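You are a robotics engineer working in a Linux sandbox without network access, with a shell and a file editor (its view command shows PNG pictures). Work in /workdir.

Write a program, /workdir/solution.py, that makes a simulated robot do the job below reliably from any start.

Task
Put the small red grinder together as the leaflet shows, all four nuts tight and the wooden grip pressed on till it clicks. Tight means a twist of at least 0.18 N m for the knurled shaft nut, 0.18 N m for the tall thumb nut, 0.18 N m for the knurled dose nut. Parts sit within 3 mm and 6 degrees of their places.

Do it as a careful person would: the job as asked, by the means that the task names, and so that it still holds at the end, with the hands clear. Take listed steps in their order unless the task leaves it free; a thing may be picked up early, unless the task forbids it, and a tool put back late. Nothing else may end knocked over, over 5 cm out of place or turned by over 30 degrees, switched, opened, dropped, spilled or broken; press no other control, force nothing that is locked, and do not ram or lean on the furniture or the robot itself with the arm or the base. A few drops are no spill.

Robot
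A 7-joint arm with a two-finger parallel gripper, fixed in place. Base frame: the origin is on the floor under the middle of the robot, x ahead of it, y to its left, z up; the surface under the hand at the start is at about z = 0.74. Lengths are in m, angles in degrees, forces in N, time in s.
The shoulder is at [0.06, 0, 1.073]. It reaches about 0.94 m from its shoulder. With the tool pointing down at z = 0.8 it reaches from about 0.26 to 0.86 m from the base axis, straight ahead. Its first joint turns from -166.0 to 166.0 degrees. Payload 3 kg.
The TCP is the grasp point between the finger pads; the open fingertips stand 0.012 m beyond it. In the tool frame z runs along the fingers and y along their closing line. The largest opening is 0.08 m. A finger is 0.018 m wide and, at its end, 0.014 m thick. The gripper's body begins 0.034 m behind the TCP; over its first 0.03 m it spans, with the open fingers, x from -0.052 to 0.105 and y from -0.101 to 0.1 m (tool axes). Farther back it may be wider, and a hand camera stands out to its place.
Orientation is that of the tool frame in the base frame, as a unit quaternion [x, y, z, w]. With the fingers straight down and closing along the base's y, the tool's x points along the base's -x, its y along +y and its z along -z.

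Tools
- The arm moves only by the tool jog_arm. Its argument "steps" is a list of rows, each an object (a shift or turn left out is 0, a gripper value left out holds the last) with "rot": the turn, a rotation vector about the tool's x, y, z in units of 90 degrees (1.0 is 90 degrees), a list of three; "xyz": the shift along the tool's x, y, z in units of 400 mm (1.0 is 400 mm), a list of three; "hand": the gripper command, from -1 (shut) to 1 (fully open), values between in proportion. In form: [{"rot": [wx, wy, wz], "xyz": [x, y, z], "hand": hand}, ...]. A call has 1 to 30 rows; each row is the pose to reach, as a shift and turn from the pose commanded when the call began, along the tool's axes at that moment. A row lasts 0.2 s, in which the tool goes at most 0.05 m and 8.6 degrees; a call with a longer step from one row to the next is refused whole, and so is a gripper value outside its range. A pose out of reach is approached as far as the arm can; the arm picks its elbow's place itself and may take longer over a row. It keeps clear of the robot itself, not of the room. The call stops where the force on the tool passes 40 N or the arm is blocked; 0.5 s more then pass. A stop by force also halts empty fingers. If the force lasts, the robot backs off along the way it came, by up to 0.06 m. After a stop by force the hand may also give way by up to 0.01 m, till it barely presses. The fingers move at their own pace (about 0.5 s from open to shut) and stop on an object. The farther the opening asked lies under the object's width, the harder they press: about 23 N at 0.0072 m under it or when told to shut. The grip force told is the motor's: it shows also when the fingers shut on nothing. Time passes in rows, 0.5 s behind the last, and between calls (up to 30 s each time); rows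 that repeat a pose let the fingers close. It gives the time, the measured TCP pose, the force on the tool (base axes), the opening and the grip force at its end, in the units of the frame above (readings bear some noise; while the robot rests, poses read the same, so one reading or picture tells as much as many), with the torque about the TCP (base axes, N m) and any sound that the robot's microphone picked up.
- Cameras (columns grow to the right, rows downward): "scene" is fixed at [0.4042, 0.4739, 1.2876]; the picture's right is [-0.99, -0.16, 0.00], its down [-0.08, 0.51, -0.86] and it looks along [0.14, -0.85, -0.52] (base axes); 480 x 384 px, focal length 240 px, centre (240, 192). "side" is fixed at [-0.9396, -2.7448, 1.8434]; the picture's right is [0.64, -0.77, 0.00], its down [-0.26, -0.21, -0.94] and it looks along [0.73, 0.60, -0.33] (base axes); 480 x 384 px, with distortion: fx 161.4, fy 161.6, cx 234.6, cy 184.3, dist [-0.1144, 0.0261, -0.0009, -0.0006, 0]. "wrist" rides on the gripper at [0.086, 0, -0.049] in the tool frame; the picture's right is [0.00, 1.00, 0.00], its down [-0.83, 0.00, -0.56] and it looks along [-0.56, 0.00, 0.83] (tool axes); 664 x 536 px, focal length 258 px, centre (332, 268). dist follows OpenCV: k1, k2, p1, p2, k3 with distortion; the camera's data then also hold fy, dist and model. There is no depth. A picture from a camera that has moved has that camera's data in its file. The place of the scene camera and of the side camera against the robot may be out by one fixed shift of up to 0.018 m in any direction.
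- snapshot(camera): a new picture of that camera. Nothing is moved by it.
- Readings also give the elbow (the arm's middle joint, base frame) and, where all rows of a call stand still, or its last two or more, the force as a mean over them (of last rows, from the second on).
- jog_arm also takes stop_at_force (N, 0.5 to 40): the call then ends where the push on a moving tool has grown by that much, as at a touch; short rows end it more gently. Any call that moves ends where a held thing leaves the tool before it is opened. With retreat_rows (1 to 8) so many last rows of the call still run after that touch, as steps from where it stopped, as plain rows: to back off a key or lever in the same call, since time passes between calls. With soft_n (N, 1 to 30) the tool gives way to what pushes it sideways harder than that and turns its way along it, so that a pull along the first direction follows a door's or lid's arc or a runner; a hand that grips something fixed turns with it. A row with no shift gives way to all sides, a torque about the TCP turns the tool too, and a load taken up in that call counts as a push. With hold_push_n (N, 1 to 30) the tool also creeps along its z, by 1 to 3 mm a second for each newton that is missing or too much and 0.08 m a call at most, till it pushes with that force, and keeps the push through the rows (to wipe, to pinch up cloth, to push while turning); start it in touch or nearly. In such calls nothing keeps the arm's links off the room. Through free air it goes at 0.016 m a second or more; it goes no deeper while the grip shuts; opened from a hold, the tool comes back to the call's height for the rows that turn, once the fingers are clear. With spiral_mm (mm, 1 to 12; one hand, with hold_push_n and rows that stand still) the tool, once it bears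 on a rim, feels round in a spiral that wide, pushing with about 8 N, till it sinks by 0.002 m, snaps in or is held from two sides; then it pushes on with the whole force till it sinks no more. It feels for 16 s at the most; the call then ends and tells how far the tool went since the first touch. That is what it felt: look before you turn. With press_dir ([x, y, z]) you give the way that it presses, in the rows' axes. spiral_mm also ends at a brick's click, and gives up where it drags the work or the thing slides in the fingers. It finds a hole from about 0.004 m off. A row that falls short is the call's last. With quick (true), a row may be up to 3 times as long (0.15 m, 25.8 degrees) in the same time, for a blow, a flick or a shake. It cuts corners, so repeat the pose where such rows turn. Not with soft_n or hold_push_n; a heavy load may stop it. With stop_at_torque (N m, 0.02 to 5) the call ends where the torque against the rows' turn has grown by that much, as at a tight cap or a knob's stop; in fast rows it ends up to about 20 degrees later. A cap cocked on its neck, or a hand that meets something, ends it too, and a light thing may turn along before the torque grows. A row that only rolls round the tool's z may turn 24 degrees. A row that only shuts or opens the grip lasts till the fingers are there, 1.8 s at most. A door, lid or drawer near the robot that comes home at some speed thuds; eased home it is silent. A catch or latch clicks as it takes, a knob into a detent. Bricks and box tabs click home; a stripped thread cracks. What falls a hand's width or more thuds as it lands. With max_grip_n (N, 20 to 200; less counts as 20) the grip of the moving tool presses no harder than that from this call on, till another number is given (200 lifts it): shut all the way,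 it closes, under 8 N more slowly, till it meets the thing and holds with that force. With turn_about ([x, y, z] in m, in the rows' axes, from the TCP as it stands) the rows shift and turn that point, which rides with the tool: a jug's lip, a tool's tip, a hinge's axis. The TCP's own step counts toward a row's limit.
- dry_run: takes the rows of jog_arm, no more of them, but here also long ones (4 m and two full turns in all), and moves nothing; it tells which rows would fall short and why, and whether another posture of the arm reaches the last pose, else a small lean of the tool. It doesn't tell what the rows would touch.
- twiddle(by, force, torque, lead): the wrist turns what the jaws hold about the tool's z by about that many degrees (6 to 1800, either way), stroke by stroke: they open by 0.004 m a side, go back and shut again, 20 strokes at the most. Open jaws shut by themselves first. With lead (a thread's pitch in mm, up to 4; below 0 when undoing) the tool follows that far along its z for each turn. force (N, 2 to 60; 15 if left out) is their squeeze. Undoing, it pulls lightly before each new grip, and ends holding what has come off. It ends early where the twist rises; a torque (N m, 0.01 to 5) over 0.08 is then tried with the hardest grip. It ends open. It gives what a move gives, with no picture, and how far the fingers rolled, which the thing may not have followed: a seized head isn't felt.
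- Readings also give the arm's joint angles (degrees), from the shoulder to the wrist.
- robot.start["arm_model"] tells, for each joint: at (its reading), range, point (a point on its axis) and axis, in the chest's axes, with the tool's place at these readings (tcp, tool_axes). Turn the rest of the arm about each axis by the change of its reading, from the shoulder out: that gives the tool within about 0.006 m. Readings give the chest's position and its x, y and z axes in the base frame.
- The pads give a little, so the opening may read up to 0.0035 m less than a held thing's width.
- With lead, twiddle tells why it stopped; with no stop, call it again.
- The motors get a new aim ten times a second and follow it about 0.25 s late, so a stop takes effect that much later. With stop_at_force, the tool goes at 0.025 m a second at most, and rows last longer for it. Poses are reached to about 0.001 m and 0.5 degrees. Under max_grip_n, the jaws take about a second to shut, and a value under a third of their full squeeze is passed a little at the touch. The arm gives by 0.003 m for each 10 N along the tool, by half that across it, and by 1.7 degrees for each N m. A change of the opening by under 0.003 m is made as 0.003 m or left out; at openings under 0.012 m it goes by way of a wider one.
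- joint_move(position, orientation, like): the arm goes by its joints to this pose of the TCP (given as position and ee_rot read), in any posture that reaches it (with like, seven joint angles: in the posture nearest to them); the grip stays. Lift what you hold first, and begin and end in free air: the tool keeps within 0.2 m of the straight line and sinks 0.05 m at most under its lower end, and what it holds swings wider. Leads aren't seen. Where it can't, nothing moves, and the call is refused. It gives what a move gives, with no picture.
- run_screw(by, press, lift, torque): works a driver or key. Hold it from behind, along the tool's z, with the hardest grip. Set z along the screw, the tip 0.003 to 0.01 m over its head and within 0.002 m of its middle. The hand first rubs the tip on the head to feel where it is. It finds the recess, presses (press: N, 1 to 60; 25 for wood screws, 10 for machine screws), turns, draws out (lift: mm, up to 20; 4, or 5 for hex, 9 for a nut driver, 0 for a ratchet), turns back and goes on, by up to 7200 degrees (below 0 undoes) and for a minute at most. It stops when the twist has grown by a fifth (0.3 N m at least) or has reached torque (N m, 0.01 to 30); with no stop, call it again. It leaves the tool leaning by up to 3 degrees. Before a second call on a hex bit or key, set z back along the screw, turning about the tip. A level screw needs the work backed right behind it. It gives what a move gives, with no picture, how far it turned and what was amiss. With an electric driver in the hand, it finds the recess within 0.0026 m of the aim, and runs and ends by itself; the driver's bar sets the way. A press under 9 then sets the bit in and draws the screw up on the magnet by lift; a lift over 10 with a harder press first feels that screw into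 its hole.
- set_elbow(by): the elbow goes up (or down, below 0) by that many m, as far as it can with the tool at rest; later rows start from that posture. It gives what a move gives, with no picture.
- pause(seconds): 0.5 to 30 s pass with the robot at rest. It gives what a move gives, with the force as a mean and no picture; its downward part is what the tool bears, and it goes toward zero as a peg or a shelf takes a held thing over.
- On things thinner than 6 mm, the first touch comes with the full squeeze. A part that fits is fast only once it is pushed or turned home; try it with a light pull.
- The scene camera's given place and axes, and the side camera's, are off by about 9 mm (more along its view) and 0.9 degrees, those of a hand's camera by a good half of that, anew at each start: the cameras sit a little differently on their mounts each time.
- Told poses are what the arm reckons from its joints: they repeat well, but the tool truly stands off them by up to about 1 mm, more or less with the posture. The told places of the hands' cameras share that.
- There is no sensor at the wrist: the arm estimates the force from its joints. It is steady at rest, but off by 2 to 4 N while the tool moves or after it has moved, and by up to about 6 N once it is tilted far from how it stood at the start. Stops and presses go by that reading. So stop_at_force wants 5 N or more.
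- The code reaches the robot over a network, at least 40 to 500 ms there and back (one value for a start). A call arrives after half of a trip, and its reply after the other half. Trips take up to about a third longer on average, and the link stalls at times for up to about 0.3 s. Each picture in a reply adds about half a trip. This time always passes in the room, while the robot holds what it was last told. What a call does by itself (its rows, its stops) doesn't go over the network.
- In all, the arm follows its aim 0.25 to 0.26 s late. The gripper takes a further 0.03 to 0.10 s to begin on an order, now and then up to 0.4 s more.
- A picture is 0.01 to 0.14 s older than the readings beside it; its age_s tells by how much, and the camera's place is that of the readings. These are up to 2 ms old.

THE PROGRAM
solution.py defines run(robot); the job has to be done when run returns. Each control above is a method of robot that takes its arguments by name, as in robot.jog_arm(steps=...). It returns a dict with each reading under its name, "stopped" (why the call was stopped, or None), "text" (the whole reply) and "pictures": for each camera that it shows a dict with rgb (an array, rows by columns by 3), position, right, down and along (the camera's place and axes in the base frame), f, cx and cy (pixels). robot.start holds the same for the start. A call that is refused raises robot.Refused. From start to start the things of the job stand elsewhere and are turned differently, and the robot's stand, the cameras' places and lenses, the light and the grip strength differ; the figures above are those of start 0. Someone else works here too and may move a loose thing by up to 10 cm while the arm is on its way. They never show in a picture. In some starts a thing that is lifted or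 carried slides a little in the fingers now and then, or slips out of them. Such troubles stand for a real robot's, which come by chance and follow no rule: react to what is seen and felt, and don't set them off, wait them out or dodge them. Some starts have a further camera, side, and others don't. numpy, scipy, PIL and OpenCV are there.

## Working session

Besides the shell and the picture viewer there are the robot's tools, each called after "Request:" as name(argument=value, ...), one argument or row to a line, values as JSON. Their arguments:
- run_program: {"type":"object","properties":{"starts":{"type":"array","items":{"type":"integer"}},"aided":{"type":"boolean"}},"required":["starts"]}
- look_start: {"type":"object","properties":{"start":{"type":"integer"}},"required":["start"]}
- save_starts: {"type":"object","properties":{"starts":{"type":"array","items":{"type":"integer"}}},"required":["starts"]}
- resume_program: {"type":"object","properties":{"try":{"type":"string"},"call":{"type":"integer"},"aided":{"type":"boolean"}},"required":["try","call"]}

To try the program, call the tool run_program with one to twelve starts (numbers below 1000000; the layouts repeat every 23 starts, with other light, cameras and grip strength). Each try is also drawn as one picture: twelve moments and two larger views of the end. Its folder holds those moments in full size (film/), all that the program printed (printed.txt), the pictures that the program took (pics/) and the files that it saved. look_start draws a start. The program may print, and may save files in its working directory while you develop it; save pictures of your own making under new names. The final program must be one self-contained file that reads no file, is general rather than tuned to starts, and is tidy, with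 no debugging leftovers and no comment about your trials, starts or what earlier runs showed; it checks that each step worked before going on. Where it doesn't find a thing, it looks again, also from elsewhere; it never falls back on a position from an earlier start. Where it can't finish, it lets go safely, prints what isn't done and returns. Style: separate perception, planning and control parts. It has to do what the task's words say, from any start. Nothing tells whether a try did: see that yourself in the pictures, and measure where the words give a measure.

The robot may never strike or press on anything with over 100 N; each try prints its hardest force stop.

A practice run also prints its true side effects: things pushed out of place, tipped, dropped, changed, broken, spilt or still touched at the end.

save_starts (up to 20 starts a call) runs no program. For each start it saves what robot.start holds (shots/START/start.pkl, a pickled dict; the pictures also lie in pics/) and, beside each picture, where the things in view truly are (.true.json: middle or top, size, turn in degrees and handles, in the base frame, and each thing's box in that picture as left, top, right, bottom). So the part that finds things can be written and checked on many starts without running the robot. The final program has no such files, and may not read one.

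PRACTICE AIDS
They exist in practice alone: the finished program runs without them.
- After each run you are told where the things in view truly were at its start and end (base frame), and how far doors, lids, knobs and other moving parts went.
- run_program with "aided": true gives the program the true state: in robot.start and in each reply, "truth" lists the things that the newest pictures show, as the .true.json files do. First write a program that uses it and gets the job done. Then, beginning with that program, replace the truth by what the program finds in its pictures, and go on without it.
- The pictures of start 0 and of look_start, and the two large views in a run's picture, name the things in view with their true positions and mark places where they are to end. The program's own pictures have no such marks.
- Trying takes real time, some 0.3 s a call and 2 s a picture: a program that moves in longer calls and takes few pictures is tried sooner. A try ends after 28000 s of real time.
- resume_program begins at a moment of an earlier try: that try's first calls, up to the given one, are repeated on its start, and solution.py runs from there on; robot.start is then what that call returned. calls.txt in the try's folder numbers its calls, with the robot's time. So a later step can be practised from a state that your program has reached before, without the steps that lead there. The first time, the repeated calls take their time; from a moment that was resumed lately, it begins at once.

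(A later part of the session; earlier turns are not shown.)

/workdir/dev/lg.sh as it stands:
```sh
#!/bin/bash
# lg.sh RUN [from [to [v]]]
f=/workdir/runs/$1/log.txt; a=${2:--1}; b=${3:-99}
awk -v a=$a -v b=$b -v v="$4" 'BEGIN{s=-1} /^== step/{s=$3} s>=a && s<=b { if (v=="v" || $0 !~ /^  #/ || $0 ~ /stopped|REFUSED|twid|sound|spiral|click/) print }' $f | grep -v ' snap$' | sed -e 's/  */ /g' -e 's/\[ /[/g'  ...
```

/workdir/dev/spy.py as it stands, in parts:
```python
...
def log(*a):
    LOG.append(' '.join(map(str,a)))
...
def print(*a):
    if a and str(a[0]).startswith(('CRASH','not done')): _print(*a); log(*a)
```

```bash
cd /workdir && cat > dev/sb.sh <<'E'
#!/bin/bash
for d in /workdir/runs/$1_start*; do echo "--- $(basename $d)"; awk '/^== step/{s=$3" "$4" "$5} /SETBACK|ABORT|CRASH|Error|not done/{k=s":"$0; if(k!=p){if(n>1)print "     x"n; print "  "k; n=0} n++; p=k} /SLID/{ if ($0 ~ /d\[ *-?[2-9]| [2-9]\.[0-9]*\] r/) print "  "s":"$0} END{if(n>1)print "     x"n}' $d/log.txt | sed 's/  */ /g; s/(call//' | cut -c1-170; done
E
chmod +x dev/sb.sh; dev/sb.sh 015
```

```text
--- 015_start23
 : SETBACK the grinder does not show clearly
 x2
 1 burr ring: SETBACK something is not where it was
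--- 015_start25
 : SETBACK the grinder does not show clearly
 1 burr ring: SETBACK something is not where it was
 2 shaft nut: SETBACK the shaft nut has slipped
 3 spring : SETBACK the spring is not where it was
 18 grounds tray: SETBACK the grounds tray is not home
 18 grounds tray: SETBACK the hand cannot get at the grounds tray
 x8
 18 grounds tray:ABORT
--- 015_start27
--- 015_start28
 1 burr ring: SETBACK something is not where it was
 x12
 1 burr ring:not done burr ring
--- 015_start29
 4 spring : SETBACK the spring is not where it was
 4 spring : SETBACK something is not where it was
 5 burr housing: SETBACK the burr housing has slipped
 5 burr housing: SETBACK the burr housing cannot be placed as it is held
 5 burr housing: SETBACK the burr housing has slipped
 17 large lid: SETBACK the large lid has slipped
--- 015_start30
 8 doser star: SETBACK the doser star has slipped
 8 doser star: SETBACK the doser star is not to be seen
 x11
 8 doser star:not done doser star
--- 015_start31
 0 burr carrier: SETBACK the burr carrier is not where it was
 8 doser star: SETBACK there is no free way
--- 015_start32
 2 shaft nut: track s0.78 SLID d[0.6 0. 4.7] r[-0.1 0.5 -0.1] TRUTH off[ 0. 0.4 -0.7] tilt1 yaw-302
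 10 sweeper : SETBACK something is not where it was
 10 sweeper : SETBACK the sweeper cannot be placed as it is held
 x2
 18 grounds tray: SETBACK there is no free way
 18 grounds tray: SETBACK something is in the way to the grounds tray
 18 grounds tray: SETBACK the arm was stopped on its way
 x8
 18 grounds tray:ABORT
--- 015_start33
 0 burr carrier: SETBACK the burr carrier does not sit right
 19 recheck hopper: SETBACK the hand cannot get at the hopper
 x4
 19 recheck large:not done hopper
--- 015_start34
 5 burr housing: SETBACK the burr housing has slipped
 5 burr housing: SETBACK the burr housing is not to be seen
 x11
 5 burr housing:not done burr housing
```

```bash
cd /workdir && grep -h calib runs/015_start*/log.txt | cut -c1-150; W=200 dev/lg.sh 015_start23 -1 -1 v | head -40;  W=220 dev/lg.sh 015_start28 1 1 | head -24
```

```text
 calib s0.32 n5 body [ 522.2 -285.1  740. ] 134.14851961753075 mount [-0.7  4.7 -3.8] [-0.3 -0.8  0.6]
 calib s0.46 n5 body [ 527.2 -286.6  740. ] 136.95928024656106 mount [-4.3  7.4 -2.1] [-0.1  0.1 -1.2]
 calib s0.66 n5 body [ 526.7 -286.6  740. ] 134.93887698021172 mount [-3.3  4.4 -0.6] [-0.8 -0.5 -0.3]
 calib s0.40 n5 body [355.  455.2 740. ] -136.08173235342213 mount [ 2.8 19.2 13.7] [ 3.1 -0.8 -0.6]
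 calib s0.52 n5 body [356.7 453.3 740. ] -135.7518655297807 mount [ 0.9  5.9 15.8] [ 0.5 -0.5  0.4]
 calib s0.71 n5 body [427.7 457.  740. ] -134.69450462708167 mount [ 3.3 -2.1 -4.3] [ 0.1  0.5 -0.3]
 calib s0.65 n5 body [428.3 455.2 740. ] -135.42931926412075 mount [-0.5  0.1  9.2] [ 0.2  0.2 -0.1]
 calib s0.68 n5 body [725.2  20.3 740. ] -179.48670828180383 mount [-2.5  5.9 -9.9] [ 0.4  0.1 -0.3]
 calib s0.70 n5 body [625.9 120.  740. ] -179.97053112243177 mount [ 0.9  5.9 -6.5] [-0.1 -0.1 -0.3]
 calib s0.70 n5 body [426.6 456.8 740. ] -134.30555507147463 mount [-0.5 -0.1  0.9] [ 0.1  0.1 -0.7]
 calib s0.66 n5 body [475.3 269.7 740. ] 179.38767295580385 mount [-2.5  3.2  8.7] [ 0.5 -0.   0.3]
 calib s0.64 n5 body [569.6 384.4 740. ] -135.6903081624319 mount [ 3.5  2.7 -6. ] [ 0.1 -0.6  0.1]
 calib s0.71 n5 body [427.6 455.5 740. ] -134.98924108296356 mount [-1.3 -1.9 -7. ] [0.5 0.1 0.5]
 #1 [6] t2 [78.8 34.4 339.9] l0 F[0.3 0.2 -0.3] o79.9 g0 q[-15 -17 -17 136 -6 61 -29]
 #4 [21] t9 [44.5 -0.1 309.7] l12 F[-1.2 1.1 1.4] o79.9 g0 q[4 -15 -33 140 -16 42 -158]
 #7 [30] t17 [82.2 -54.8 326.5] l11 F[-2.2 0.1 0.6] o79.9 g0 q[-18 -13 -1 136 -13 54 54]
 #8 [5] t18 [89.6 -63.4 327.7] l12 F[-0.6 -0.4 0.1] o79.9 g0 q[-21 -13 3 135 -13 57 89]
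 #11 [27] t26 [0.4 63.4 326.7] l12 F[0.5 1.5 2.3] o79.9 g0 q[-20 0 -21 119 11 68 -126]
 #14 [12] t30 [-25.5 -32.3 326.9] l12 F[-0.5 1.7 -0.4] o79.9 g0 q[-16 11 -13 104 1 77 -190]
 calib s0.32 n5 body [522.2 -285.1 740.] 134.14851961753075 mount [-0.7 4.7 -3.8] [-0.3 -0.8 0.6]
 SETBACK the grinder does not show clearly
 #17 [6] t34 [718.7 -175.5 1122.1] l0 F[-0.3 1.5 -0.1] o79.9 g0 q[-8 24 -9 79 3 78 -157]
 #20 [9] t38 [30.2 20. 306.6] l0 F[0.5 0.7 -0.1] o79.9 g0 q[-14 -3 -20 126 -1 56 -113]
 #23 [18] t44 [69.9 2.6 306.7] l0 F[-0.5 0.1 0.6] o79.9 g0 q[-19 -9 -12 133 -2 56 11]
 #26 [12] t48 [51.4 -24. 308.] l0 F[-2. 1.8 -0.7] o79.9 g0 q[-22 -5 -7 128 0 57 92]
 #29 [30] t56 [-23.6 -40.9 335.2] l16 F[-1.7 2.5 -1.6] o79.9 g0 q[-26 16 -2 94 -2 85 -93]
 #30 [14] t60 [-50.9 -43.5 326.7] l24 F[-1.3 1.2 1.7] o79.9 g0 q[-35 29 9 77 -7 98 -186]
 #31 [1] t60 [-49.7 -44.1 308.2] l24 F[-2.3 1.9 2.8] o79.9 g0 q[-35 29 9 80 -7 96 -185]
 #34 [21] t67 [89.2 94.3 308.5] l24 F[0.5 1.5 1.4] o79.9 g0 q[-45 -18 -3 145 29 47 -86]
 calib s0.46 n5 body [527.2 -286.6 740.] 136.95928024656106 mount [-4.3 7.4 -2.1] [-0.1 0.1 -1.2]
 SETBACK the grinder does not show clearly
 #37 [16] t73 [501.8 193. 1123.5] l0 F[0.6 0.7 -0.7] o79.9 g0 q[-16 -17 37 126 10 68 -65]
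 #40 [21] t79 [284.4 -415.3 1122.7] l0 F[0.1 1.2 0.3] o79.9 g0 q[-61 -15 -1 127 0 68 -41]
 #43 [9] t84 [-4.6 -484.7 1123.] l0 F[0.2 2.4 1.7] o79.9 g0 q[-81 -13 -16 124 -4 68 -15]
 #46 [30] t92 [532.9 178.9 1124.8] l1 F[-1. 1.2 0.9] o79.9 g0 q[-22 -12 40 121 8 69 -49]
 #47 [12] t95 [261.3 470.2 1125.6] l0 F[1.1 1.4 1.] o79.9 g0 q[3 -17 58 120 15 70 -65]
 #48 set_[0.01] t96 [261.4 470.2 1125.5] l0 F[-1.2 1.5 1.3] o79.9 g0 q[12 -14 51 120 11 69 -62]
 #49 [1] t97 [261.3 470. 1122.9] l0 F[-0.4 0.9 2.8] o79.9 g0 q[12 -14 51 120 11 69 -62]
 posture [12 -14 51 120 11 69 -62] planned [67 -8 0 120 0 68 -53] crowding [0. 0.]
 #52 [22] t104 [428. -188.8 1128.1] l0 F[-0.6 1.4 1.5] o79.9 g0 q[-26 -26 -1 136 -1 69 -86]
 #53 [1] t105 [427.4 -189.4 1125.6] l0 F[0.2 0.2 1.9] o79.9 g0 q[-26 -26 -1 137 -1 69 -87]
 #56 [4] t108 [46.2 24.9 307.3] l0 F[-0.8 1.5 1.] o79.9 g0 q[-30 -8 -4 132 -1 56 -73]
 #59 [18] t114 [65.2 -14.3 307.8] l0 F[0.8 0.7 0.5] o79.9 g0 q[-35 -10 5 134 1 56 50]
 #62 [30] t122 [28.6 -12. 307.2] l0 F[-1.5 2.3 -0.3] o79.9 g0 q[-22 -4 -8 127 0 56 -156]
 #63 [5] t124 [22. -10.8 307.] l0 F[-0.8 1.3 0.2] o79.9 g0 q[-21 -3 -10 126 0 56 -191]
 #66 [9] t127 [24.9 14.8 307.6] l0 F[-1.2 2.6 -0.8] o79.9 g0 q[-23 -4 -10 128 -1 56 -132]
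 #69 [18] t133 [68.1 10.4 307.7] l0 F[-2.1 -0.2 -0.4] o79.9 g0 q[-35 -11 3 135 1 56 -12]
 calib s0.66 n5 body [526.7 -286.6 740.] 134.93887698021172 mount [-3.3 4.4 -0.6] [-0.8 -0.5 -0.3]
 #72 [12] t138 [157.5 -351.4 358.8] l13 F[-1.7 1.1 -0.5] o79.9 g0 q[-9 16 22 93 -15 82 -44]
 #75 [7] t141 [157.7 -126.3 358.1] l13 F[0.2 0.9 0.] o79.9 g0 q[-19 -15 12 130 -9 70 -64]
 #78 [9] t145 [84.2 29. 360.3] l13 F[-1.7 1.4 -1.1] o79.9 g0 q[-21 -22 -9 141 -14 52 -142]
 #81 [9] t149 [125.6 310.2 358.4] l13 F[0.3 0.7 -0.1] o79.9 g0 q[-43 -26 -22 142 -22 54 -132]
 #84 [12] t153 [254.6 518.7 357.9] l13 F[1.1 1.6 -0.5] o79.9 g0 q[-63 -15 -30 129 -22 66 -83]
== step 1 burr ring (call 81)
 confirm large lid False s0.19 n2 d[0. 0. 0.] r[0. 0. 0.] TRUTH off[-0.2 -1.3 1.2] tilt0 yaw197
 search 0.5 0s found [] missing ['large lid']
 search 0.5 0s found ['large lid[-59 174 14]'] missing []
 SETBACK something is not where it was
 confirm large lid False s0.20 n2 d[0. 0. 0.] r[0. 0. 0.] TRUTH off[-0.8 -0.9 0.6] tilt0 yaw197
 search 0.5 0s found [] missing ['large lid']
 search 0.5 0s found ['large lid[-59 174 14]'] missing []
 SETBACK something is not where it was
 confirm large lid False s0.18 n2 d[0. 0. 0.] r[0. 0. 0.] TRUTH off[-0.8 -0.9 0.6] tilt0 yaw197
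 search 0.5 0s found [] missing ['large lid']
 search 0.5 0s found ['large lid[-59 173 14]'] missing []
 SETBACK something is not where it was
 confirm large lid False s0.18 n2 d[0. 0. 0.] r[0. 0. 0.] TRUTH off[-0.6 -0.7 0.6] tilt0 yaw197
 search 0.5 0s found [] missing ['large lid']
 search 0.5 0s found ['large lid[-59 173 14]'] missing []
 SETBACK something is not where it was
 confirm large lid False s0.20 n2 d[0. 0. 0.] r[0. 0. 0.] TRUTH off[-0.6 -0.5 1.1] tilt0 yaw197
 search 0.5 0s found [] missing ['large lid']
 search 0.5 0s found ['large lid[-59 173 14]'] missing []
 SETBACK something is not where it was
 confirm large lid False s0.20 n2 d[0. 0. 0.] r[0. 0. 0.] TRUTH off[-0.8 -0.5 0.9] tilt0 yaw197
 search 0.5 0s found [] missing ['large lid']
 search 0.5 0s found ['large lid[-59 174 14]'] missing []
```

```bash
cd /workdir && W=210 dev/lg.sh 015_start25 18 18 v | sed -n '4,44p'; echo; W=210 dev/lg.sh 015_start31 18 18 v | sed -n '6,44p'
```

```text
 confirm grounds tray True s1.15 n2 d[3. 0.1 -1.4] r[1.2 -1.2 -0.] TRUTH off[-1.2 0.6 2.9] tilt0 yaw-81
 plan 1s grounds tray direct 5.3 [c1.4 lean1 w2 o16 at[219.9 207. 5.1] q[35 19 2 161 1 0 74]] -> [c3.9 lean0 w2 o16S at[176. 0. 23.8] q[72 14 0 162 0 4 28]]
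 #848 [1] h15 t2065 [214.1 208.9 184.] l24 F[-0.2 -0.8 -0.4] o15.5 g0 q[14 -10 12 151 6 62 2]
 #849 [13] t2068 [177.2 160.6 51.9] l1 F[-2.4 -0.3 0.3] o15.5 g0 q[19 11 13 163 -17 7 87]
 confirm grounds tray True s0.99 n3 d[-1.2 0.7 0.4] r[0. 1.3 -0.1] TRUTH off[-1.7 0.2 1.5] tilt0 yaw-81
 #852 [1] t2070 [177.4 161.1 43.8] l2 F[-1.9 -0.4 0.4] o15.5 g0 q[21 12 12 161 -18 9 88]
 #853 [10, 6.0] t2073 [177.2 161.1 16.3] l2 F[-1.3 -1.5 2.2] o15.5 g0 q[27 19 4 159 -23 4 92] stopped in row 10 (force)
 #854 [1] t2074 [177.3 161.1 17.2] l2 F[-1.6 -1.5 1.6] o15.5 g0 q[27 18 4 159 -23 4 92]
 #855 [1] h0 t2075 [177.4 161.1 17.2] l2 F[-1.7 -1.5 1.7] o2.2 g30 q[27 18 4 159 -23 4 92]
 grip grounds tray s0.48 n408 o2.2 d[-0.2 -0.2 -0.5] r[0.2 -0.1 4.1] TRUTH off[-0.6 -1.2 1.7] tilt1 yaw-82
 #858 [7, 12] t2078 [177. 161.3 41.5] l2 F[-2.1 -1.8 -0.5] o2.2 g30 q[22 13 11 161 -18 8 89]
 #859 [28] t2085 [248.6 -150.3 65.5] l0 F[-1.4 -0.7 0.7] o2.2 g30 q[56 12 27 157 -21 14 54]
 track s0.68 SLID d[1.6 0.5 -1.6] r[-0.2 0.1 -0.7] TRUTH off[-1.1 -0.2 0.9] tilt1 yaw5
 #862 [7] t2088 [246.4 -149.4 83.2] l0 F[-1. -0.9 1.1] o2.2 g30 q[51 8 33 158 -15 16 51]
 #863 [5, 8] t2090 [245.9 -149.6 62.3] l0 F[-0.6 -2.3 1.4] o2.2 g30 q[55 13 27 156 -24 14 57]
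 track s0.79 TRUTH off[-1.7 -0.3 0.5] tilt1 yaw3
 #866 [1] t2092 [245.3 -149.3 72.] l0 F[-0.1 -1.6 -1.1] o2.2 g30 q[54 11 29 157 -21 15 55]
 #867 [11, 6.0] t2095 [245.6 -149.8 51.5] l0 F[-0.5 -1.9 0.9] o2.2 g30 q[58 15 23 155 -28 12 61]
 #868 [30, 6.0] t2102 [246.3 -90.6 51.5] l0 F[-1.1 -2. 0.7] o2.2 g30 q[52 11 21 162 -29 8 54]
 #869 [23, 6.0] t2107 [245.8 -45.4 50.1] l0 F[-0.8 -0.7 0.8] o2.2 g30 q[47 10 19 166 -31 6 48]
 #870 [8, 6.0] t2109 [245.8 -44.8 35.1] l0 F[0.7 -2.4 -1.1] o2.5 g30 q[55 13 9 164 -39 3 55]
 #871 [14, 6.0] t2112 [217.7 -45.1 35.] l0 F[-1.2 0.2 -0.4] o2.2 g30 q[50 15 13 160 -35 6 50]
 #872 [2, 6.0] t2113 [217.6 -45.2 33.7] l0 F[-0.6 -0.9 2.6] o2.2 g30 q[51 16 12 160 -36 6 51]
 #873 [1] h16 t2114 [217.9 -45.3 33.3] l0 F[0.1 -0.6 2.] o16.2 g0 q[50 16 13 160 -36 6 51]
 #874 [8, 12] t2117 [217.7 -45.3 63.8] l0 F[-1.2 -1.4 0.9] o16.2 g0 q[40 8 27 163 -22 11 40]
 #875 [9] t2119 [204.8 -2.6 200.5] l12 F[-1.2 -2.1 1.2] o16.2 g0 q[42 -18 22 156 14 53 11]
 #878 [22] t2126 [166.2 98.3 174.] l12 F[-0.7 0.3 1.] o16.2 g0 q[53 -14 -9 161 18 35 -111]
 body d[-0.9 1. -0.8] r[0. -0.4 0.1]
 inspect grounds tray s0.79 d[0.9 -0.6 -2.7] r[1.3 -1.3 2.9] TRUTH off[-1.4 2.1 2.9] tilt0 yaw3
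 #881 [30] t2134 [130.5 -300.6 265.7] l25 F[-1.5 -0.5 1.4] o16.2 g0 q[79 23 18 96 -17 86 -198]
 #882 [6] t2136 [145. -124.4 169.3] l24 F[-1.7 -1.2 0.2] o16.2 g0 q[67 9 15 132 -20 61 -206]
 #883 [1] t2137 [146.1 -124.7 147.3] l24 F[-1.1 -1.1 0.8] o16.2 g0 q[71 11 10 132 -20 58 -205]
 body d[-1.2 0.9 -0.3] r[-0.1 -0.1 0.]
 inspect grounds tray s0.80 d[0.8 2. -1.9] r[-0.5 0.1 1.2] TRUTH off[-1.4 -0.8 2.1] tilt0 yaw3
 #886 [1] h0 t2140 [146.3 -124.8 146.9] l24 F[-0.7 -1.1 0.5] o0.0 g22 q[71 11 10 132 -20 58 -205]
 #887 [30] t2147 [193.4 -85.7 189.5] l28 F[-1.3 0.9 0.4] o0.0 g22 q[76 -3 8 144 -24 60 -16]
 #888 [14] t2150 [252.7 -25.8 61.5] l28 F[-0.1 -0.2 0.2] o0.0 g21 q[73 8 5 158 -40 38 71]
 #889 [7, 6.0] t2152 [252.8 -26. 36.8] l28 F[-0.7 -1.6 0.5] o0.0 g21 q[74 13 4 156 -45 35 75]
 #890 [28, 8] t2158 [204. -24.1 34.1] l29 F[-2.6 -1.3 -1.2] o0.0 g21 q[75 16 -1 152 -61 33 85] stopped in row 28 (force)
 #891 [4, 8] t2160 [204.1 -24.1 35.4] l30 F[-2.2 -1.1 -0.4] o0.0 g21 q[75 16 -1 152 -62 33 86] stopped in row 3 (force)
 #892 [4, 12] t2161 [215.8 -25. 35.7] l30 F[-0.8 -0.7 -0.2] o0.0 g21 q[75 15 0 154 -62 33 87]

 #853 [8] t2404 [217.3 104.9 54.5] l6 F[1.8 2.5 0.1] o15.8 g0 q[34 12 0 163 -20 0 14]
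 confirm grounds tray True s1.10 n3 d[1.6 1.1 -0.5] r[-0.9 0.3 -0.3] TRUTH off[0.9 1.2 0.6] tilt0 yaw-8
 #856 [1] t2407 [215. 105.9 45.] l4 F[1.4 1.8 1.8] o15.8 g0 q[32 14 2 161 -18 1 13]
 #857 [9, 6.0] t2410 [215. 105.8 18.7] l4 F[0.6 0.7 0.3] o15.8 g0 q[37 20 -3 160 -19 -4 14]
 #858 [1] h0 t2411 [215.1 105.7 18.9] l4 F[0.6 0.6 0.4] o2.4 g26 q[37 20 -3 160 -19 -4 14]
 grip grounds tray s0.88 n620 o2.4 d[-0.3 0.4 -0.6] r[-0.2 -0.5 -0.5] TRUTH off[0.5 0.7 0.1] tilt0 yaw-7
 #861 [7, 12] t2416 [215.4 105.6 43.8] l4 F[0.7 1. -2.] o2.4 g26 q[32 14 2 161 -18 1 13]
 #862 [22] t2421 [243.4 -153.2 63.] l5 F[0.6 0.5 0.] o2.4 g25 q[54 13 17 155 -36 10 61]
 track s0.85 TRUTH off[0.3 0.3 0.4] tilt0 yaw-1
 #865 [1] t2425 [243.8 -152.5 71.8] l4 F[1.7 1. -0.6] o2.4 g25 q[52 11 20 156 -32 11 58]
 #866 [11, 6.0] t2428 [243.9 -152.2 51.3] l4 F[1. 0.3 0.6] o2.4 g25 q[56 15 14 155 -40 9 64]
 #867 [30, 6.0] t2435 [244.1 -92.5 50.9] l4 F[0.8 1. -0.4] o2.4 g25 q[51 13 10 159 -44 5 59]
 #868 [22, 6.0] t2440 [244.8 -48.4 51.7] l4 F[1.1 -0.2 0.] o2.4 g25 q[46 12 7 162 -45 3 53]
 #869 [8, 6.0] t2442 [243.8 -48.4 36.8] l5 F[0.4 2. 2.8] o2.5 g25 q[53 16 -1 160 -53 0 59]
 #870 [14, 6.0] t2446 [216.2 -48.6 35.9] l5 F[0. 0.6 2.7] o2.6 g25 q[46 18 6 156 -47 3 53]
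 #871 [2, 6.0] t2448 [216. -48.9 35.1] l4 F[2.2 0.8 2.2] o2.6 g25 q[47 18 5 156 -47 3 54] stopped in row 2 (force)
 #872 [1] h15 t2449 [216.5 -48.6 34.8] l4 F[1.6 1.4 0.1] o15.6 g0 q[46 18 6 156 -46 3 53]
 #873 [8, 12] t2452 [216.8 -48.7 63.9] l4 F[1. 1.4 -0.9] o15.6 g0 q[36 11 19 159 -34 7 43]
 #874 [11] t2455 [212.7 -36.9 181.4] l1 F[0.5 1.3 -0.6] o15.6 g0 q[32 -15 30 159 14 35 51]
 #877 [24] t2463 [198.4 81. 166.7] l12 F[0.8 -0.7 -0.8] o15.6 g0 q[47 -10 -7 159 21 31 -97]
 body d[0.1 -1.5 0.1] r[-0. 0. -0.1]
 inspect grounds tray s0.81 d[1.4 0.9 2.9] r[4.6 -0.3 0.6] TRUTH off[-1.1 -0.9 1.3] tilt5 yaw-1
 #880 [7] t2468 [112.9 142.1 176.9] l24 F[1.5 -0.4 -0.1] o15.6 g0 q[40 10 -11 129 22 60 -145]
 body d[0.6 -1.4 0.3] r[-0. 0. -0.]
 inspect grounds tray s0.80 d[0.8 0.7 2.7] r[4.7 -0.1 0.4] TRUTH off[-0.5 -0.7 1.6] tilt5 yaw-1
 #883 [1] h0 t2472 [112.8 142. 177.] l24 F[2.2 -0.3 0.2] o0.0 g20 q[40 10 -11 129 22 60 -145]
 #884 [28] t2479 [251.9 -20.7 63.5] l0 F[-0.3 0.6 0.7] o0.0 g20 q[40 6 16 166 -11 8 21]
 #885 [7, 6.0] t2481 [252.6 -20.5 38.1] l0 F[0.7 1. 1.] o0.0 g20 q[47 13 6 164 -19 4 27]
 #886 [27, 8] t2487 [206.2 -19.9 35.2] l17 F[0. -1.3 0.5] o0.0 g20 q[81 23 -25 163 -16 -21 29] stopped in row 27 (force)
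 #887 [4, 8] t2489 [206.4 -20.1 34.6] l18 F[-0.5 0.6 1.3] o0.0 g20 q[82 24 -25 163 -14 -23 29] stopped in row 4 (force)
 #888 [4, 12] t2491 [217.2 -20.2 35.] l18 F[0.7 0.6 0.5] o0.0 g20 q[84 24 -26 165 -12 -25 28]
 #889 [10, 12] t2494 [218.4 -19.6 72.2] l18 F[0. 0.7 1.7] o0.0 g20 q[91 13 -32 168 -8 -18 23]
 #890 [13] t2498 [213.8 -35.8 167.1] l12 F[1. 1.7 1.3] o0.0 g19 q[104 -18 -49 162 -48 27 78]
 #891 set_[0.01] t2499 [213.2 -35.9 167.5] l12 F[1. 1. 1.4] o0.0 g20 q[95 -15 -40 163 -42 25 74]
 #894 [15] t2505 [185.7 68. 167.6] l12 F[0.2 -0.6 0.5] o0.0 g19 q[111 -32 -80 158 -42 31 -30]
 #895 set_[0.05] t2507 [185.4 68.3 167.5] l12 F[0.7 -0.5 -1.4] o0.0 g20 q[90 -15 -52 160 -2 24 -59]
 posture [90 -15 -52 160 -2 24 -59] planned [46 -9 -2 159 23 25 -77] crowding [0. 0.]
 body d[-0.2 -1.4 -0.] r[-0. -0.1 -0.1]
 inspect grounds tray s0.69 d[-0.1 -0.1 -0.6] r[1.8 3.3 -1.6] TRUTH off[-1.3 1. 4.8] tilt5 yaw-1
```

```bash
cd /workdir && W=200 dev/lg.sh 015_start32 18 18 v | sed -n '1,34p'; echo; W=200 dev/lg.sh 015_start32 10 10 | head -30; grep -B4 -A3 'no free way' runs/015_start31/log.txt | cut -c1-200 | sed 's/  */ /g'
```

```text
== step 18 grounds tray (call 888)
 #889 [9] t2343 [167.7 157. 175.] l24 F[0.6 0.6 -0.4] o29.4 g0 q[20 -18 5 162 3 60 1]
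 #892 [22] t2349 [26.7 219.6 154.2] l24 F[0.4 1.6 -0.1] o29.4 g0 q[15 3 -12 142 12 58 -165]
 plan 0s grounds tray direct 6.2 [c4.0 lean5 w2 o16 at[179.5 164. 3.1] q[45 18 -2 178 5 -21 39]] -> [c2.2 lean5 w2 o16S at[176. 0. 23.8] q[72 16 -14 159 -11 3 71]]
 #895 [1] h15 t2352 [26.9 219.3 154.2] l24 F[0.7 1.5 -0.2] o15.5 g0 q[15 3 -12 142 12 58 -165]
 #896 [24, 12] t2359 [27.4 219.1 249.] l24 F[1.3 0.9 -1.4] o15.5 g0 q[15 -8 -11 138 8 72 -161]
 SETBACK there is no free way
 #897 [3] t2361 [28.4 220. 153.8] l24 F[0.3 0.2 -0.3] o15.5 g0 q[15 3 -11 142 12 58 -165]
 #900 [26] t2368 [168.6 156.4 173.8] l24 F[0.7 1. 0.4] o15.5 g0 q[17 -19 8 162 4 60 1]
 plan 0s grounds tray direct 6.2 [c4.0 lean5 w2 o16 at[179.5 164. 3.3] q[45 18 -2 178 5 -21 39]] -> [c2.2 lean5 w2 o16S at[176. 0. 23.8] q[72 16 -14 159 -11 3 71]]
 #903 [1] h15 t2371 [168.4 156.4 173.8] l24 F[0.6 1. 0.3] o15.5 g0 q[17 -18 8 162 4 60 0]
 #904 [20] t2378 [219.8 116. 50.9] l5 F[2.4 0.2 -0.1] o15.5 g0 q[88 10 -25 168 102 0 -38]
 #905 set_[0.01] t2379 [219.9 115.8 50.7] l5 F[2.4 0.3 0.] o15.5 g0 q[88 10 -24 168 102 0 -38]
 posture [88 10 -24 168 102 0 -38] planned [45 18 -2 178 5 -21 39] crowding [0. 0.]
 confirm grounds tray True s0.83 n3 d[0.7 -0.2 0.9] r[-0.2 -1.3 -0.1] TRUTH off[-6.4 0.3 5.1] tilt0 yaw-358
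 #908 [1] t2382 [221.1 117.8 42.3] l5 F[3.1 -1.1 -0.8] o15.5 g0 q[89 14 -25 166 108 1 -43]
 #909 [10, 6.0] t2385 [221. 117.6 16.9] l4 F[1.6 -0.5 -0.4] o15.5 g0 q[92 22 -28 162 118 7 -53] stopped in row 10 (force)
 SETBACK something is in the way to the grounds tray
 #910 [1] h15 t2386 [221. 117.5 16.9] l4 F[1.5 -0.6 -0.4] o15.5 g0 q[92 22 -28 162 118 7 -53]
 #911 [9, 12] t2388 [221.2 118.2 49.7] l4 F[0.8 -0.6 -1.2] o15.5 g0 q[87 10 -23 169 98 0 -34]
 #912 [30] t2393 [223.5 -11.1 154.5] l5 F[1.9 -1.5 -0.8] o15.5 g0 q[4 14 56 137 164 -33 -110] out of reach, approached as far as the arm can: row 6 (row 6: joint 5, 6 at its end (1 is at the shoulder)
 #913 [4] t2394 [275.3 -36.5 166.4] l6 F[1.9 -1.8 -0.9] o15.5 g0 q[18 9 55 139 158 -33 -117]
 #914 set_[0.02] t2395 [275.2 -36.3 166.4] l6 F[1.9 -1.6 -0.8] o15.5 g0 q[18 9 56 139 159 -33 -117] out of reach, approached as far as the arm can: row 1
 #915 [5] t2397 [319.6 -13.9 17.] l6 F[1.9 -0.4 -0.2] o15.5 g0 q[94 23 -4 152 118 -4 -56]
 SETBACK the arm was stopped on its way
 #916 [1] t2398 [319.1 -13.9 17.1] l6 F[1.8 -0.5 -0.4] o15.5 g0 q[94 23 -4 152 118 -4 -56]
 #917 set_[0.05] t2399 [319.1 -13.9 17.1] l6 F[1.9 -0.6 -0.4] o15.5 g0 q[94 23 -4 152 118 -4 -56] out of reach, approached as far as the arm can: row 1
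 SETBACK the arm was stopped on its way
 #918 [1] t2400 [319.1 -13.9 17.1] l6 F[1.9 -0.5 -0.4] o15.5 g0 q[94 23 -4 152 118 -4 -56]
 #919 set_[0.05] t2401 [319.1 -13.9 17.1] l6 F[1.9 -0.6 -0.3] o15.5 g0 q[94 23 -4 152 118 -4 -56] out of reach, approached as far as the arm can: row 1
 SETBACK the arm was stopped on its way
 #920 [1] t2402 [319.1 -13.9 17.1] l6 F[1.9 -0.6 -0.4] o15.5 g0 q[94 23 -4 152 118 -4 -56]
 #921 set_[0.05] t2404 [319.1 -13.9 17.1] l6 F[1.9 -0.6 -0.3] o15.5 g0 q[94 23 -4 152 118 -4 -56] out of reach, approached as far as the arm can: row 1
 SETBACK the arm was stopped on its way

== step 10 sweeper (call 492)
 confirm hopper False s0.24 n2 d[0. 0. 0.] r[0. 0. 0.] TRUTH off[-2.1 -1.1 -0.2] tilt0 yaw-330
 search 0.5 0s found [] missing ['hopper']
 search 0.5 0s found ['hopper[10 -132 49]'] missing []
 SETBACK something is not where it was
 plan 2s sweeper ASIDE 9.6 [c7.1 lean40 w22 o35 at[-71.1 95.6 6.6] q[2 39 9 115 35 55 31]] -> [c1.9 lean40 w22 o35 at[96. -320. 6.] q[101 59 -39 114 0 -11 -124]]
 confirm hopper True s0.73 n1 d[-2.4 -2. 0.5] r[0.5 -0.4 -0.] TRUTH off[-1.9 0.3 -0.4] tilt0 yaw-330
 confirm hopper True s0.38 n2 d[1.1 1.7 0.1] r[-0.2 0.4 -0.] TRUTH off[-0.5 2.2 -0.5] tilt0 yaw-330
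 confirm sweeper True s0.85 n3 d[-0. 0.1 0.1] r[0. 0.1 -0.] TRUTH off[0.3 0.1 -0.9] tilt0 yaw-438
 grip sweeper s0.79 n411 o20.1 d[-0.3 0.3 -0.3] r[-0.4 -0.1 0.4] TRUTH off[0.5 0.7 -0.9] tilt0 yaw-438
 posture [61 43 -1 104 -99 18 -56] planned [101 59 -39 114 0 -11 -124] crowding [0. 0.]
 track s0.71 SLID d[-0.5 -0. 0.1] r[2.7 -0.5 -3.2] TRUTH off[-0.4 -0.2 -1.2] tilt1 yaw-175
 SETBACK the sweeper cannot be placed as it is held
 SETBACK the sweeper cannot be placed as it is held
 #550 [7, 5] t1534 [-111.7 280.2 26.3] l0 F[0.7 -0.7 -1.] o19.7 g40 q[13 31 -12 130 18 21 -44] stopped in row 3 (force)
 #551 [6, 5] t1536 [-111.8 279.7 25.8] l0 F[1.2 -0.8 -0.3] o19.7 g40 q[13 31 -12 130 18 21 -44] stopped in row 3 (force)
 search 0.5 0s found ['sweeper[-130 274 6]'] missing []
 plan 0s sweeper direct 3.6 [c0.3 lean15 w22 o35 at[-129.7 273.6 6.5] q[-15 33 13 134 7 0 -36]] -> [c2.2 lean15 w22 o35 at[112. 0. 140.] q[41 -6 1 164 -4 7 5]]
 confirm sweeper True s0.76 n3 d[0.1 -0. -0.1] r[0.1 -0.2 0.1] TRUTH off[0.1 1. -0.4] tilt0 yaw-374
 grip sweeper s0.64 n340 o20.7 d[-0.1 0.3 -0.2] r[-0. 0. 0.1] TRUTH off[0.1 0.2 -0.6] tilt0 yaw-374
 track s0.83 TRUTH off[-0.2 0.6 -0.3] tilt1 yaw-359
 #585 [15, 6.0] t1601 [112.1 1.2 152.3] l15 F[1.7 0.6 -2.2] o20.7 g40 q[25 -6 19 164 8 7 -3] stopped in row 15 (force)
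 inspect sweeper s0.71 d[-0.3 0.6 0.2] r[0.2 -1. 0.] TRUTH off[0.7 1.4 -0.2] tilt0 yaw-359
 #441 snap
 grip doser star s0.69 n611 o19.6 d[-0.1 -0.3 -0. ] r[-0.2 0. 0.2] TRUTH off[-0.2 1.1 -0.3] tilt0 yaw-4
 #442 jog_[7, 12] t1370 [-132.2 38.4 53.6] l30 F[-0.2 -2.9 -1.3] o19.6 g25 q[38 58 4 69 26 67 54]
 #443 jog_[24, 12] t1378 [-132.6 38.7 149.4] l30 F[ 2.4 -2.3 -1.1] o19.6 g25 q[39 49 2 71 27 74 56]
 SETBACK there is no free way
 #444 jog_[21, 12] t1383 [-132.8 39.1 254.1] l30 F[ 1. -2.8 -0.5] o19.6 g25 q[38 43 2 67 26 83 61]
 #445 jog_[25] t1389 [ 76.1 -309.7 253.8] l30 F[1.8 1.7 0.7] o19.6 g25 q[ 70 35 23 81 -28 94 -28]
 #446 jog_[30, 8] t1396 [ 76.6 -310. 107.2] l30 F[0.9 2.8 0.8] o19.6 g25 q[ 72 45 19 86 -32 79 -23]
```

```bash
cd /workdir && cat > dev/st.py <<'E'
import sys,collections,re,glob,numpy as np
D=collections.defaultdict(list)
for f in sorted(sum((glob.glob(f'runs/{a}*/log.txt') for a in sys.argv[1:]),[])):
    for l in open(f):
        m=re.match(r' inspect (.*?) s(-?[0-9.]+) d\[(.*?)\] r\[(.*?)\]',l)
        if m: D[m[1]].append([float(m[2])]+list(map(float,m[3].split()))+list(map(float,m[4].split())))
for k,v in D.items():
    v=np.array(v); f=lambda x:' '.join(f'{a:.1f}' for a in np.sort(x)[-4:])
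    print(f'{k:13s} n{len(v):3d} s',np.sort(v[:,0])[:3],f'{np.median(v[:,0]):.2f} | xy',f(np.hypot(v[:,1],v[:,2])),f'| z {np.median(v[:,3]):.1f}:',f(abs(v[:,3])),'| tilt',f(np.hypot(v[:,4],v[:,5])),'| yaw',f(abs(v[:,6])))
E
python3 dev/st.py 015; W=200 dev/lg.sh 015_start33 19 19 | head -20
```

```text
burr carrier  n 15 s [0.35 0.37 0.41] 0.46 | xy 0.6 0.7 0.7 0.9 | z 0.4: 0.9 1.0 1.1 1.4 | tilt 1.1 1.1 1.7 2.1 | yaw 4.7 6.2 6.4 9.6
burr ring     n  9 s [0.64 0.65 0.67] 0.70 | xy 0.8 0.9 1.1 1.1 | z 0.1: 0.3 0.4 0.6 0.7 | tilt 0.6 0.8 1.0 1.6 | yaw 0.0 0.0 0.0 0.0
shaft nut     n 18 s [0.5  0.54 0.58] 0.67 | xy 0.4 0.4 0.8 0.8 | z 0.2: 0.6 0.7 0.8 0.8 | tilt 1.3 1.3 1.3 1.4 | yaw 0.0 0.0 0.0 0.0
spring        n 19 s [0.48 0.48 0.49] 0.58 | xy 1.4 1.9 2.1 2.7 | z -0.2: 0.5 0.6 0.6 1.1 | tilt 1.2 1.4 1.5 1.6 | yaw 0.0 0.0 0.0 0.0
burr housing  n  8 s [0.61 0.62 0.66] 0.70 | xy 0.6 0.8 0.8 0.9 | z 0.3: 0.3 0.3 0.4 0.6 | tilt 0.3 0.5 0.9 1.0 | yaw 0.3 0.4 0.4 0.5
thumb nut     n 32 s [0.63 0.64 0.66] 0.73 | xy 1.5 1.5 2.0 2.1 | z 0.1: 0.7 0.8 0.8 1.1 | tilt 1.6 1.6 1.9 1.9 | yaw 0.0 0.0 0.0 0.0
doser star    n  7 s [0.5  0.56 0.57] 0.58 | xy 0.6 0.9 0.9 1.4 | z -0.1: 0.3 0.7 1.2 1.5 | tilt 0.3 0.6 0.7 0.9 | yaw 0.2 1.3 2.4 4.7
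dose plate    n  7 s [0.57 0.62 0.68] 0.70 | xy 0.6 0.7 0.7 0.7 | z 0.1: 0.2 0.2 0.6 1.2 | tilt 0.4 0.5 0.9 1.4 | yaw 0.0 0.0 0.0 0.0
sweeper       n  7 s [0.66 0.68 0.68] 0.69 | xy 0.7 0.7 0.7 0.7 | z 0.2: 0.2 0.2 0.3 0.5 | tilt 0.9 0.9 1.0 2.0 | yaw 0.3 0.5 0.9 4.2
dose nut      n 14 s [0.73 0.74 0.75] 0.78 | xy 0.5 0.6 0.6 1.0 | z 0.2: 0.7 0.8 0.8 0.9 | tilt 1.1 1.3 1.7 1.7 | yaw 0.0 0.0 0.0 0.0
doser glass   n 13 s [0.53 0.61 0.61] 0.71 | xy 0.9 1.0 1.4 1.6 | z 0.1: 0.5 0.8 1.7 3.4 | tilt 0.7 0.9 1.3 2.0 | yaw 1.9 2.2 4.1 4.6
wooden grip   n 19 s [0.57 0.59 0.59] 0.66 | xy 0.9 0.9 0.9 1.3 | z 0.5: 2.1 2.1 2.5 2.8 | tilt 0.9 1.0 1.1 1.1 | yaw 0.0 0.0 0.0 0.0
small lid     n 12 s [0.59 0.62 0.65] 0.70 | xy 0.6 1.2 1.2 1.3 | z 0.0: 0.3 0.4 0.4 0.5 | tilt 0.4 0.5 0.7 0.8 | yaw 0.0 0.0 0.0 0.0
hopper        n 13 s [0.47 0.53 0.53] 0.60 | xy 1.4 1.5 2.3 2.6 | z 0.4: 0.5 2.7 3.0 3.9 | tilt 0.7 1.1 1.1 2.1 | yaw 0.0 0.0 0.0 0.0
finger guard  n  7 s [0.69 0.69 0.71] 0.74 | xy 1.2 1.4 1.6 1.9 | z 0.0: 0.2 0.3 0.3 0.5 | tilt 0.7 0.9 1.1 1.4 | yaw 0.0 0.0 0.0 0.0
large lid     n 12 s [0.72 0.73 0.74] 0.79 | xy 0.8 1.1 1.2 1.3 | z 0.2: 0.5 1.0 1.3 1.6 | tilt 0.5 0.6 0.6 0.6 | yaw 0.0 0.0 0.0 0.0
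grounds tray  n 15 s [0.69 0.73 0.74] 0.78 | xy 2.2 2.4 3.1 3.7 | z -1.2: 2.7 2.7 2.9 3.5 | tilt 2.2 3.8 4.6 4.7 | yaw 0.8 1.2 1.6 2.9
== step 19 recheck doser glass
 inspect doser glass s0.53 d[0.5 0.4 3.4] r[-0.4 0.1 4.6] TRUTH off[2.1 -0.1 -3.4] tilt0 yaw-0
 posture [-4 -9 49 136 -5 44 68] planned [45 -6 0 136 -15 46 75] crowding [0. 0.]
 inspect doser glass s0.74 d[0.4 0.2 0.5] r[-0.6 -0.4 0.7] TRUTH off[2.5 0. -0.5] tilt0 yaw-0
== step 19 recheck wooden grip
 inspect wooden grip s0.62 d[-0.1 0.3 1.3] r[0.8 0.3 -0.] 
== step 19 recheck small lid
 inspect small lid s0.62 d[-0.4 -0.3 -0.1] r[-0.1 -0. 0.] TRUTH off[0.1 0.8 0.1] tilt0 yaw-35
== step 19 recheck hopper
 body d[0.9 -1.5 0.4] r[-0.4 -0.5 -0.]
 inspect hopper s0.53 d[-1. 0.6 3.9] r[0.7 0.8 0.] TRUTH off[-1.1 -0.8 -3.9] tilt0 yaw222
 inspect hopper s0.54 d[-1.4 -1.8 3.] r[-0.9 0.7 0.] TRUTH off[-0.6 0.2 -3.] tilt0 yaw222
 plan 2s None
 SETBACK the hand cannot get at the hopper
== step 19 recheck hopper
 plan 2s None
 SETBACK the hand cannot get at the hopper
== step 19 recheck hopper
 plan 2s None
 SETBACK the hand cannot get at the hopper
```

```bash
cd /workdir && ls runs/015_start23/pics | head -8; cat runs/015_start23/pics/000_wrist.json | head -c 600; echo; W=200 dev/lg.sh 015_start25 -1 -1 v | head -24 | cut -c1-120
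```

```text
000_scene.json
000_scene.png
000_side.json
000_side.png
000_wrist.json
000_wrist.png
003_wrist.json
003_wrist.png
{"position": [0.3608, -0.0637, 1.1546], "right": [0.001, 1.0, -0.0003], "down": [0.8265, -0.0007, 0.5629], "along": [0.5629, -0.0009, -0.8265], "f": 257.6, "cx": 332.0, "cy": 268.0, "age_s": 0.039}
 #1 [5] t2 [63.2 -16.6 307.1] l0 F[-1.1 -1.8 0.6] o79.9 g0 q[68 -10 -7 132 -1 58 62]
 #4 [18] t8 [50.5 24.9 307.5] l0 F[-2.5 -1. 0.6] o79.9 g0 q[76 -10 -19 132 -4 58 -60]
 #7 [18] t13 [21.4 -6.8 307.3] l0 F[0.1 -1.8 2.] o79.9 g0 q[81 -4 -21 126 -2 58 -180]
 #10 [10] t17 [-30.8 71.6 308.1] l24 F[-2.3 -0.2 0.1] o79.9 g0 q[75 15 -34 103 23 85 -146]
 #13 [15] t22 [84.4 28.7 298.7] l12 F[-0.5 -1. 0.7] o79.9 g0 q[75 -21 -19 147 -4 42 -21]
 calib s0.40 n5 body [355. 455.2 740.] -136.08173235342213 mount [2.8 19.2 13.7] [3.1 -0.8 -0.6]
 SETBACK the grinder does not show clearly
 #16 [5] t26 [218.7 453.8 1124.3] l0 F[-1.1 1.2 0.3] o79.9 g0 q[82 -14 -11 126 -3 68 -27]
 #19 [5] t29 [59.1 21.4 307.5] l0 F[-0.9 0.2 1.9] o79.9 g0 q[77 -13 -21 134 -6 58 -41]
 #22 [18] t34 [19.7 1.1 307.4] l0 F[-0.9 -1. 0.1] o79.9 g0 q[88 -6 -31 127 -4 58 -161]
 #25 [30] t42 [50.7 -19.7 308.2] l0 F[1.6 -2.9 0.7] o79.9 g0 q[76 -10 -16 131 -3 58 48]
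 #26 [5] t44 [55.5 -22.3 307.2] l0 F[-1.2 -1.7 0.1] o79.9 g0 q[72 -10 -12 132 -2 58 82]
 #29 [6] t47 [90.5 -20.6 299.3] l12 F[0.9 -1.6 -0.2] o79.9 g0 q[76 -20 -13 145 -18 47 55]
 #32 [18] t53 [40.1 48.5 299.6] l12 F[-2.4 -1.3 1.8] o79.9 g0 q[97 -14 -47 132 2 57 -91]
 posture [97 -14 -47 132 2 57 -91] planned [48 -9 -1 132 14 58 -100] crowding [0. 0.]
 calib s0.52 n5 body [356.7 453.3 740.] -135.7518655297807 mount [0.9 5.9 15.8] [0.5 -0.5 0.4]
 #35 [14] t58 [145.9 -379.7 303.6] l12 F[-1.4 -2. 0.7] o79.9 g0 q[120 20 -23 97 -3 70 -62]
 #38 [7] t62 [171.2 -145.9 304.8] l12 F[-1.3 0.6 0.9] o79.9 g0 q[114 -14 -29 135 -18 66 -46]
 #41 [7] t65 [187.7 12.6 315.2] l24 F[-2. -0.2 1.] o79.9 g0 q[100 -23 -30 140 -21 84 -19]
 #42 set_[0.01] t66 [187.9 12.3 314.9] l24 F[-1.6 -1. 0.1] o79.9 g0 q[98 -22 -28 140 -20 83 -20]
 #45 [7] t69 [194.3 229.1 314.2] l24 F[-0.2 -0.3 -0.2] o79.9 g0 q[78 -27 -42 139 -24 86 -11]
 #46 set_[0.02] t70 [194.6 228.8 314.4] l24 F[0.4 -1.9 -1.2] o79.9 g0 q[61 -22 -27 140 -18 84 -17]
 #49 [7] t74 [258.9 444.6 305.4] l11 F[0.3 2.4 0.6] o79.9 g0 q[46 -21 -46 137 -23 70 -27]
 #50 set_[0.01] t75 [258.3 444.6 305.6] l11 F[0.5 0.4 1.4] o79.9 g0 q[33 -18 -34 137 -18 68 -31]
```

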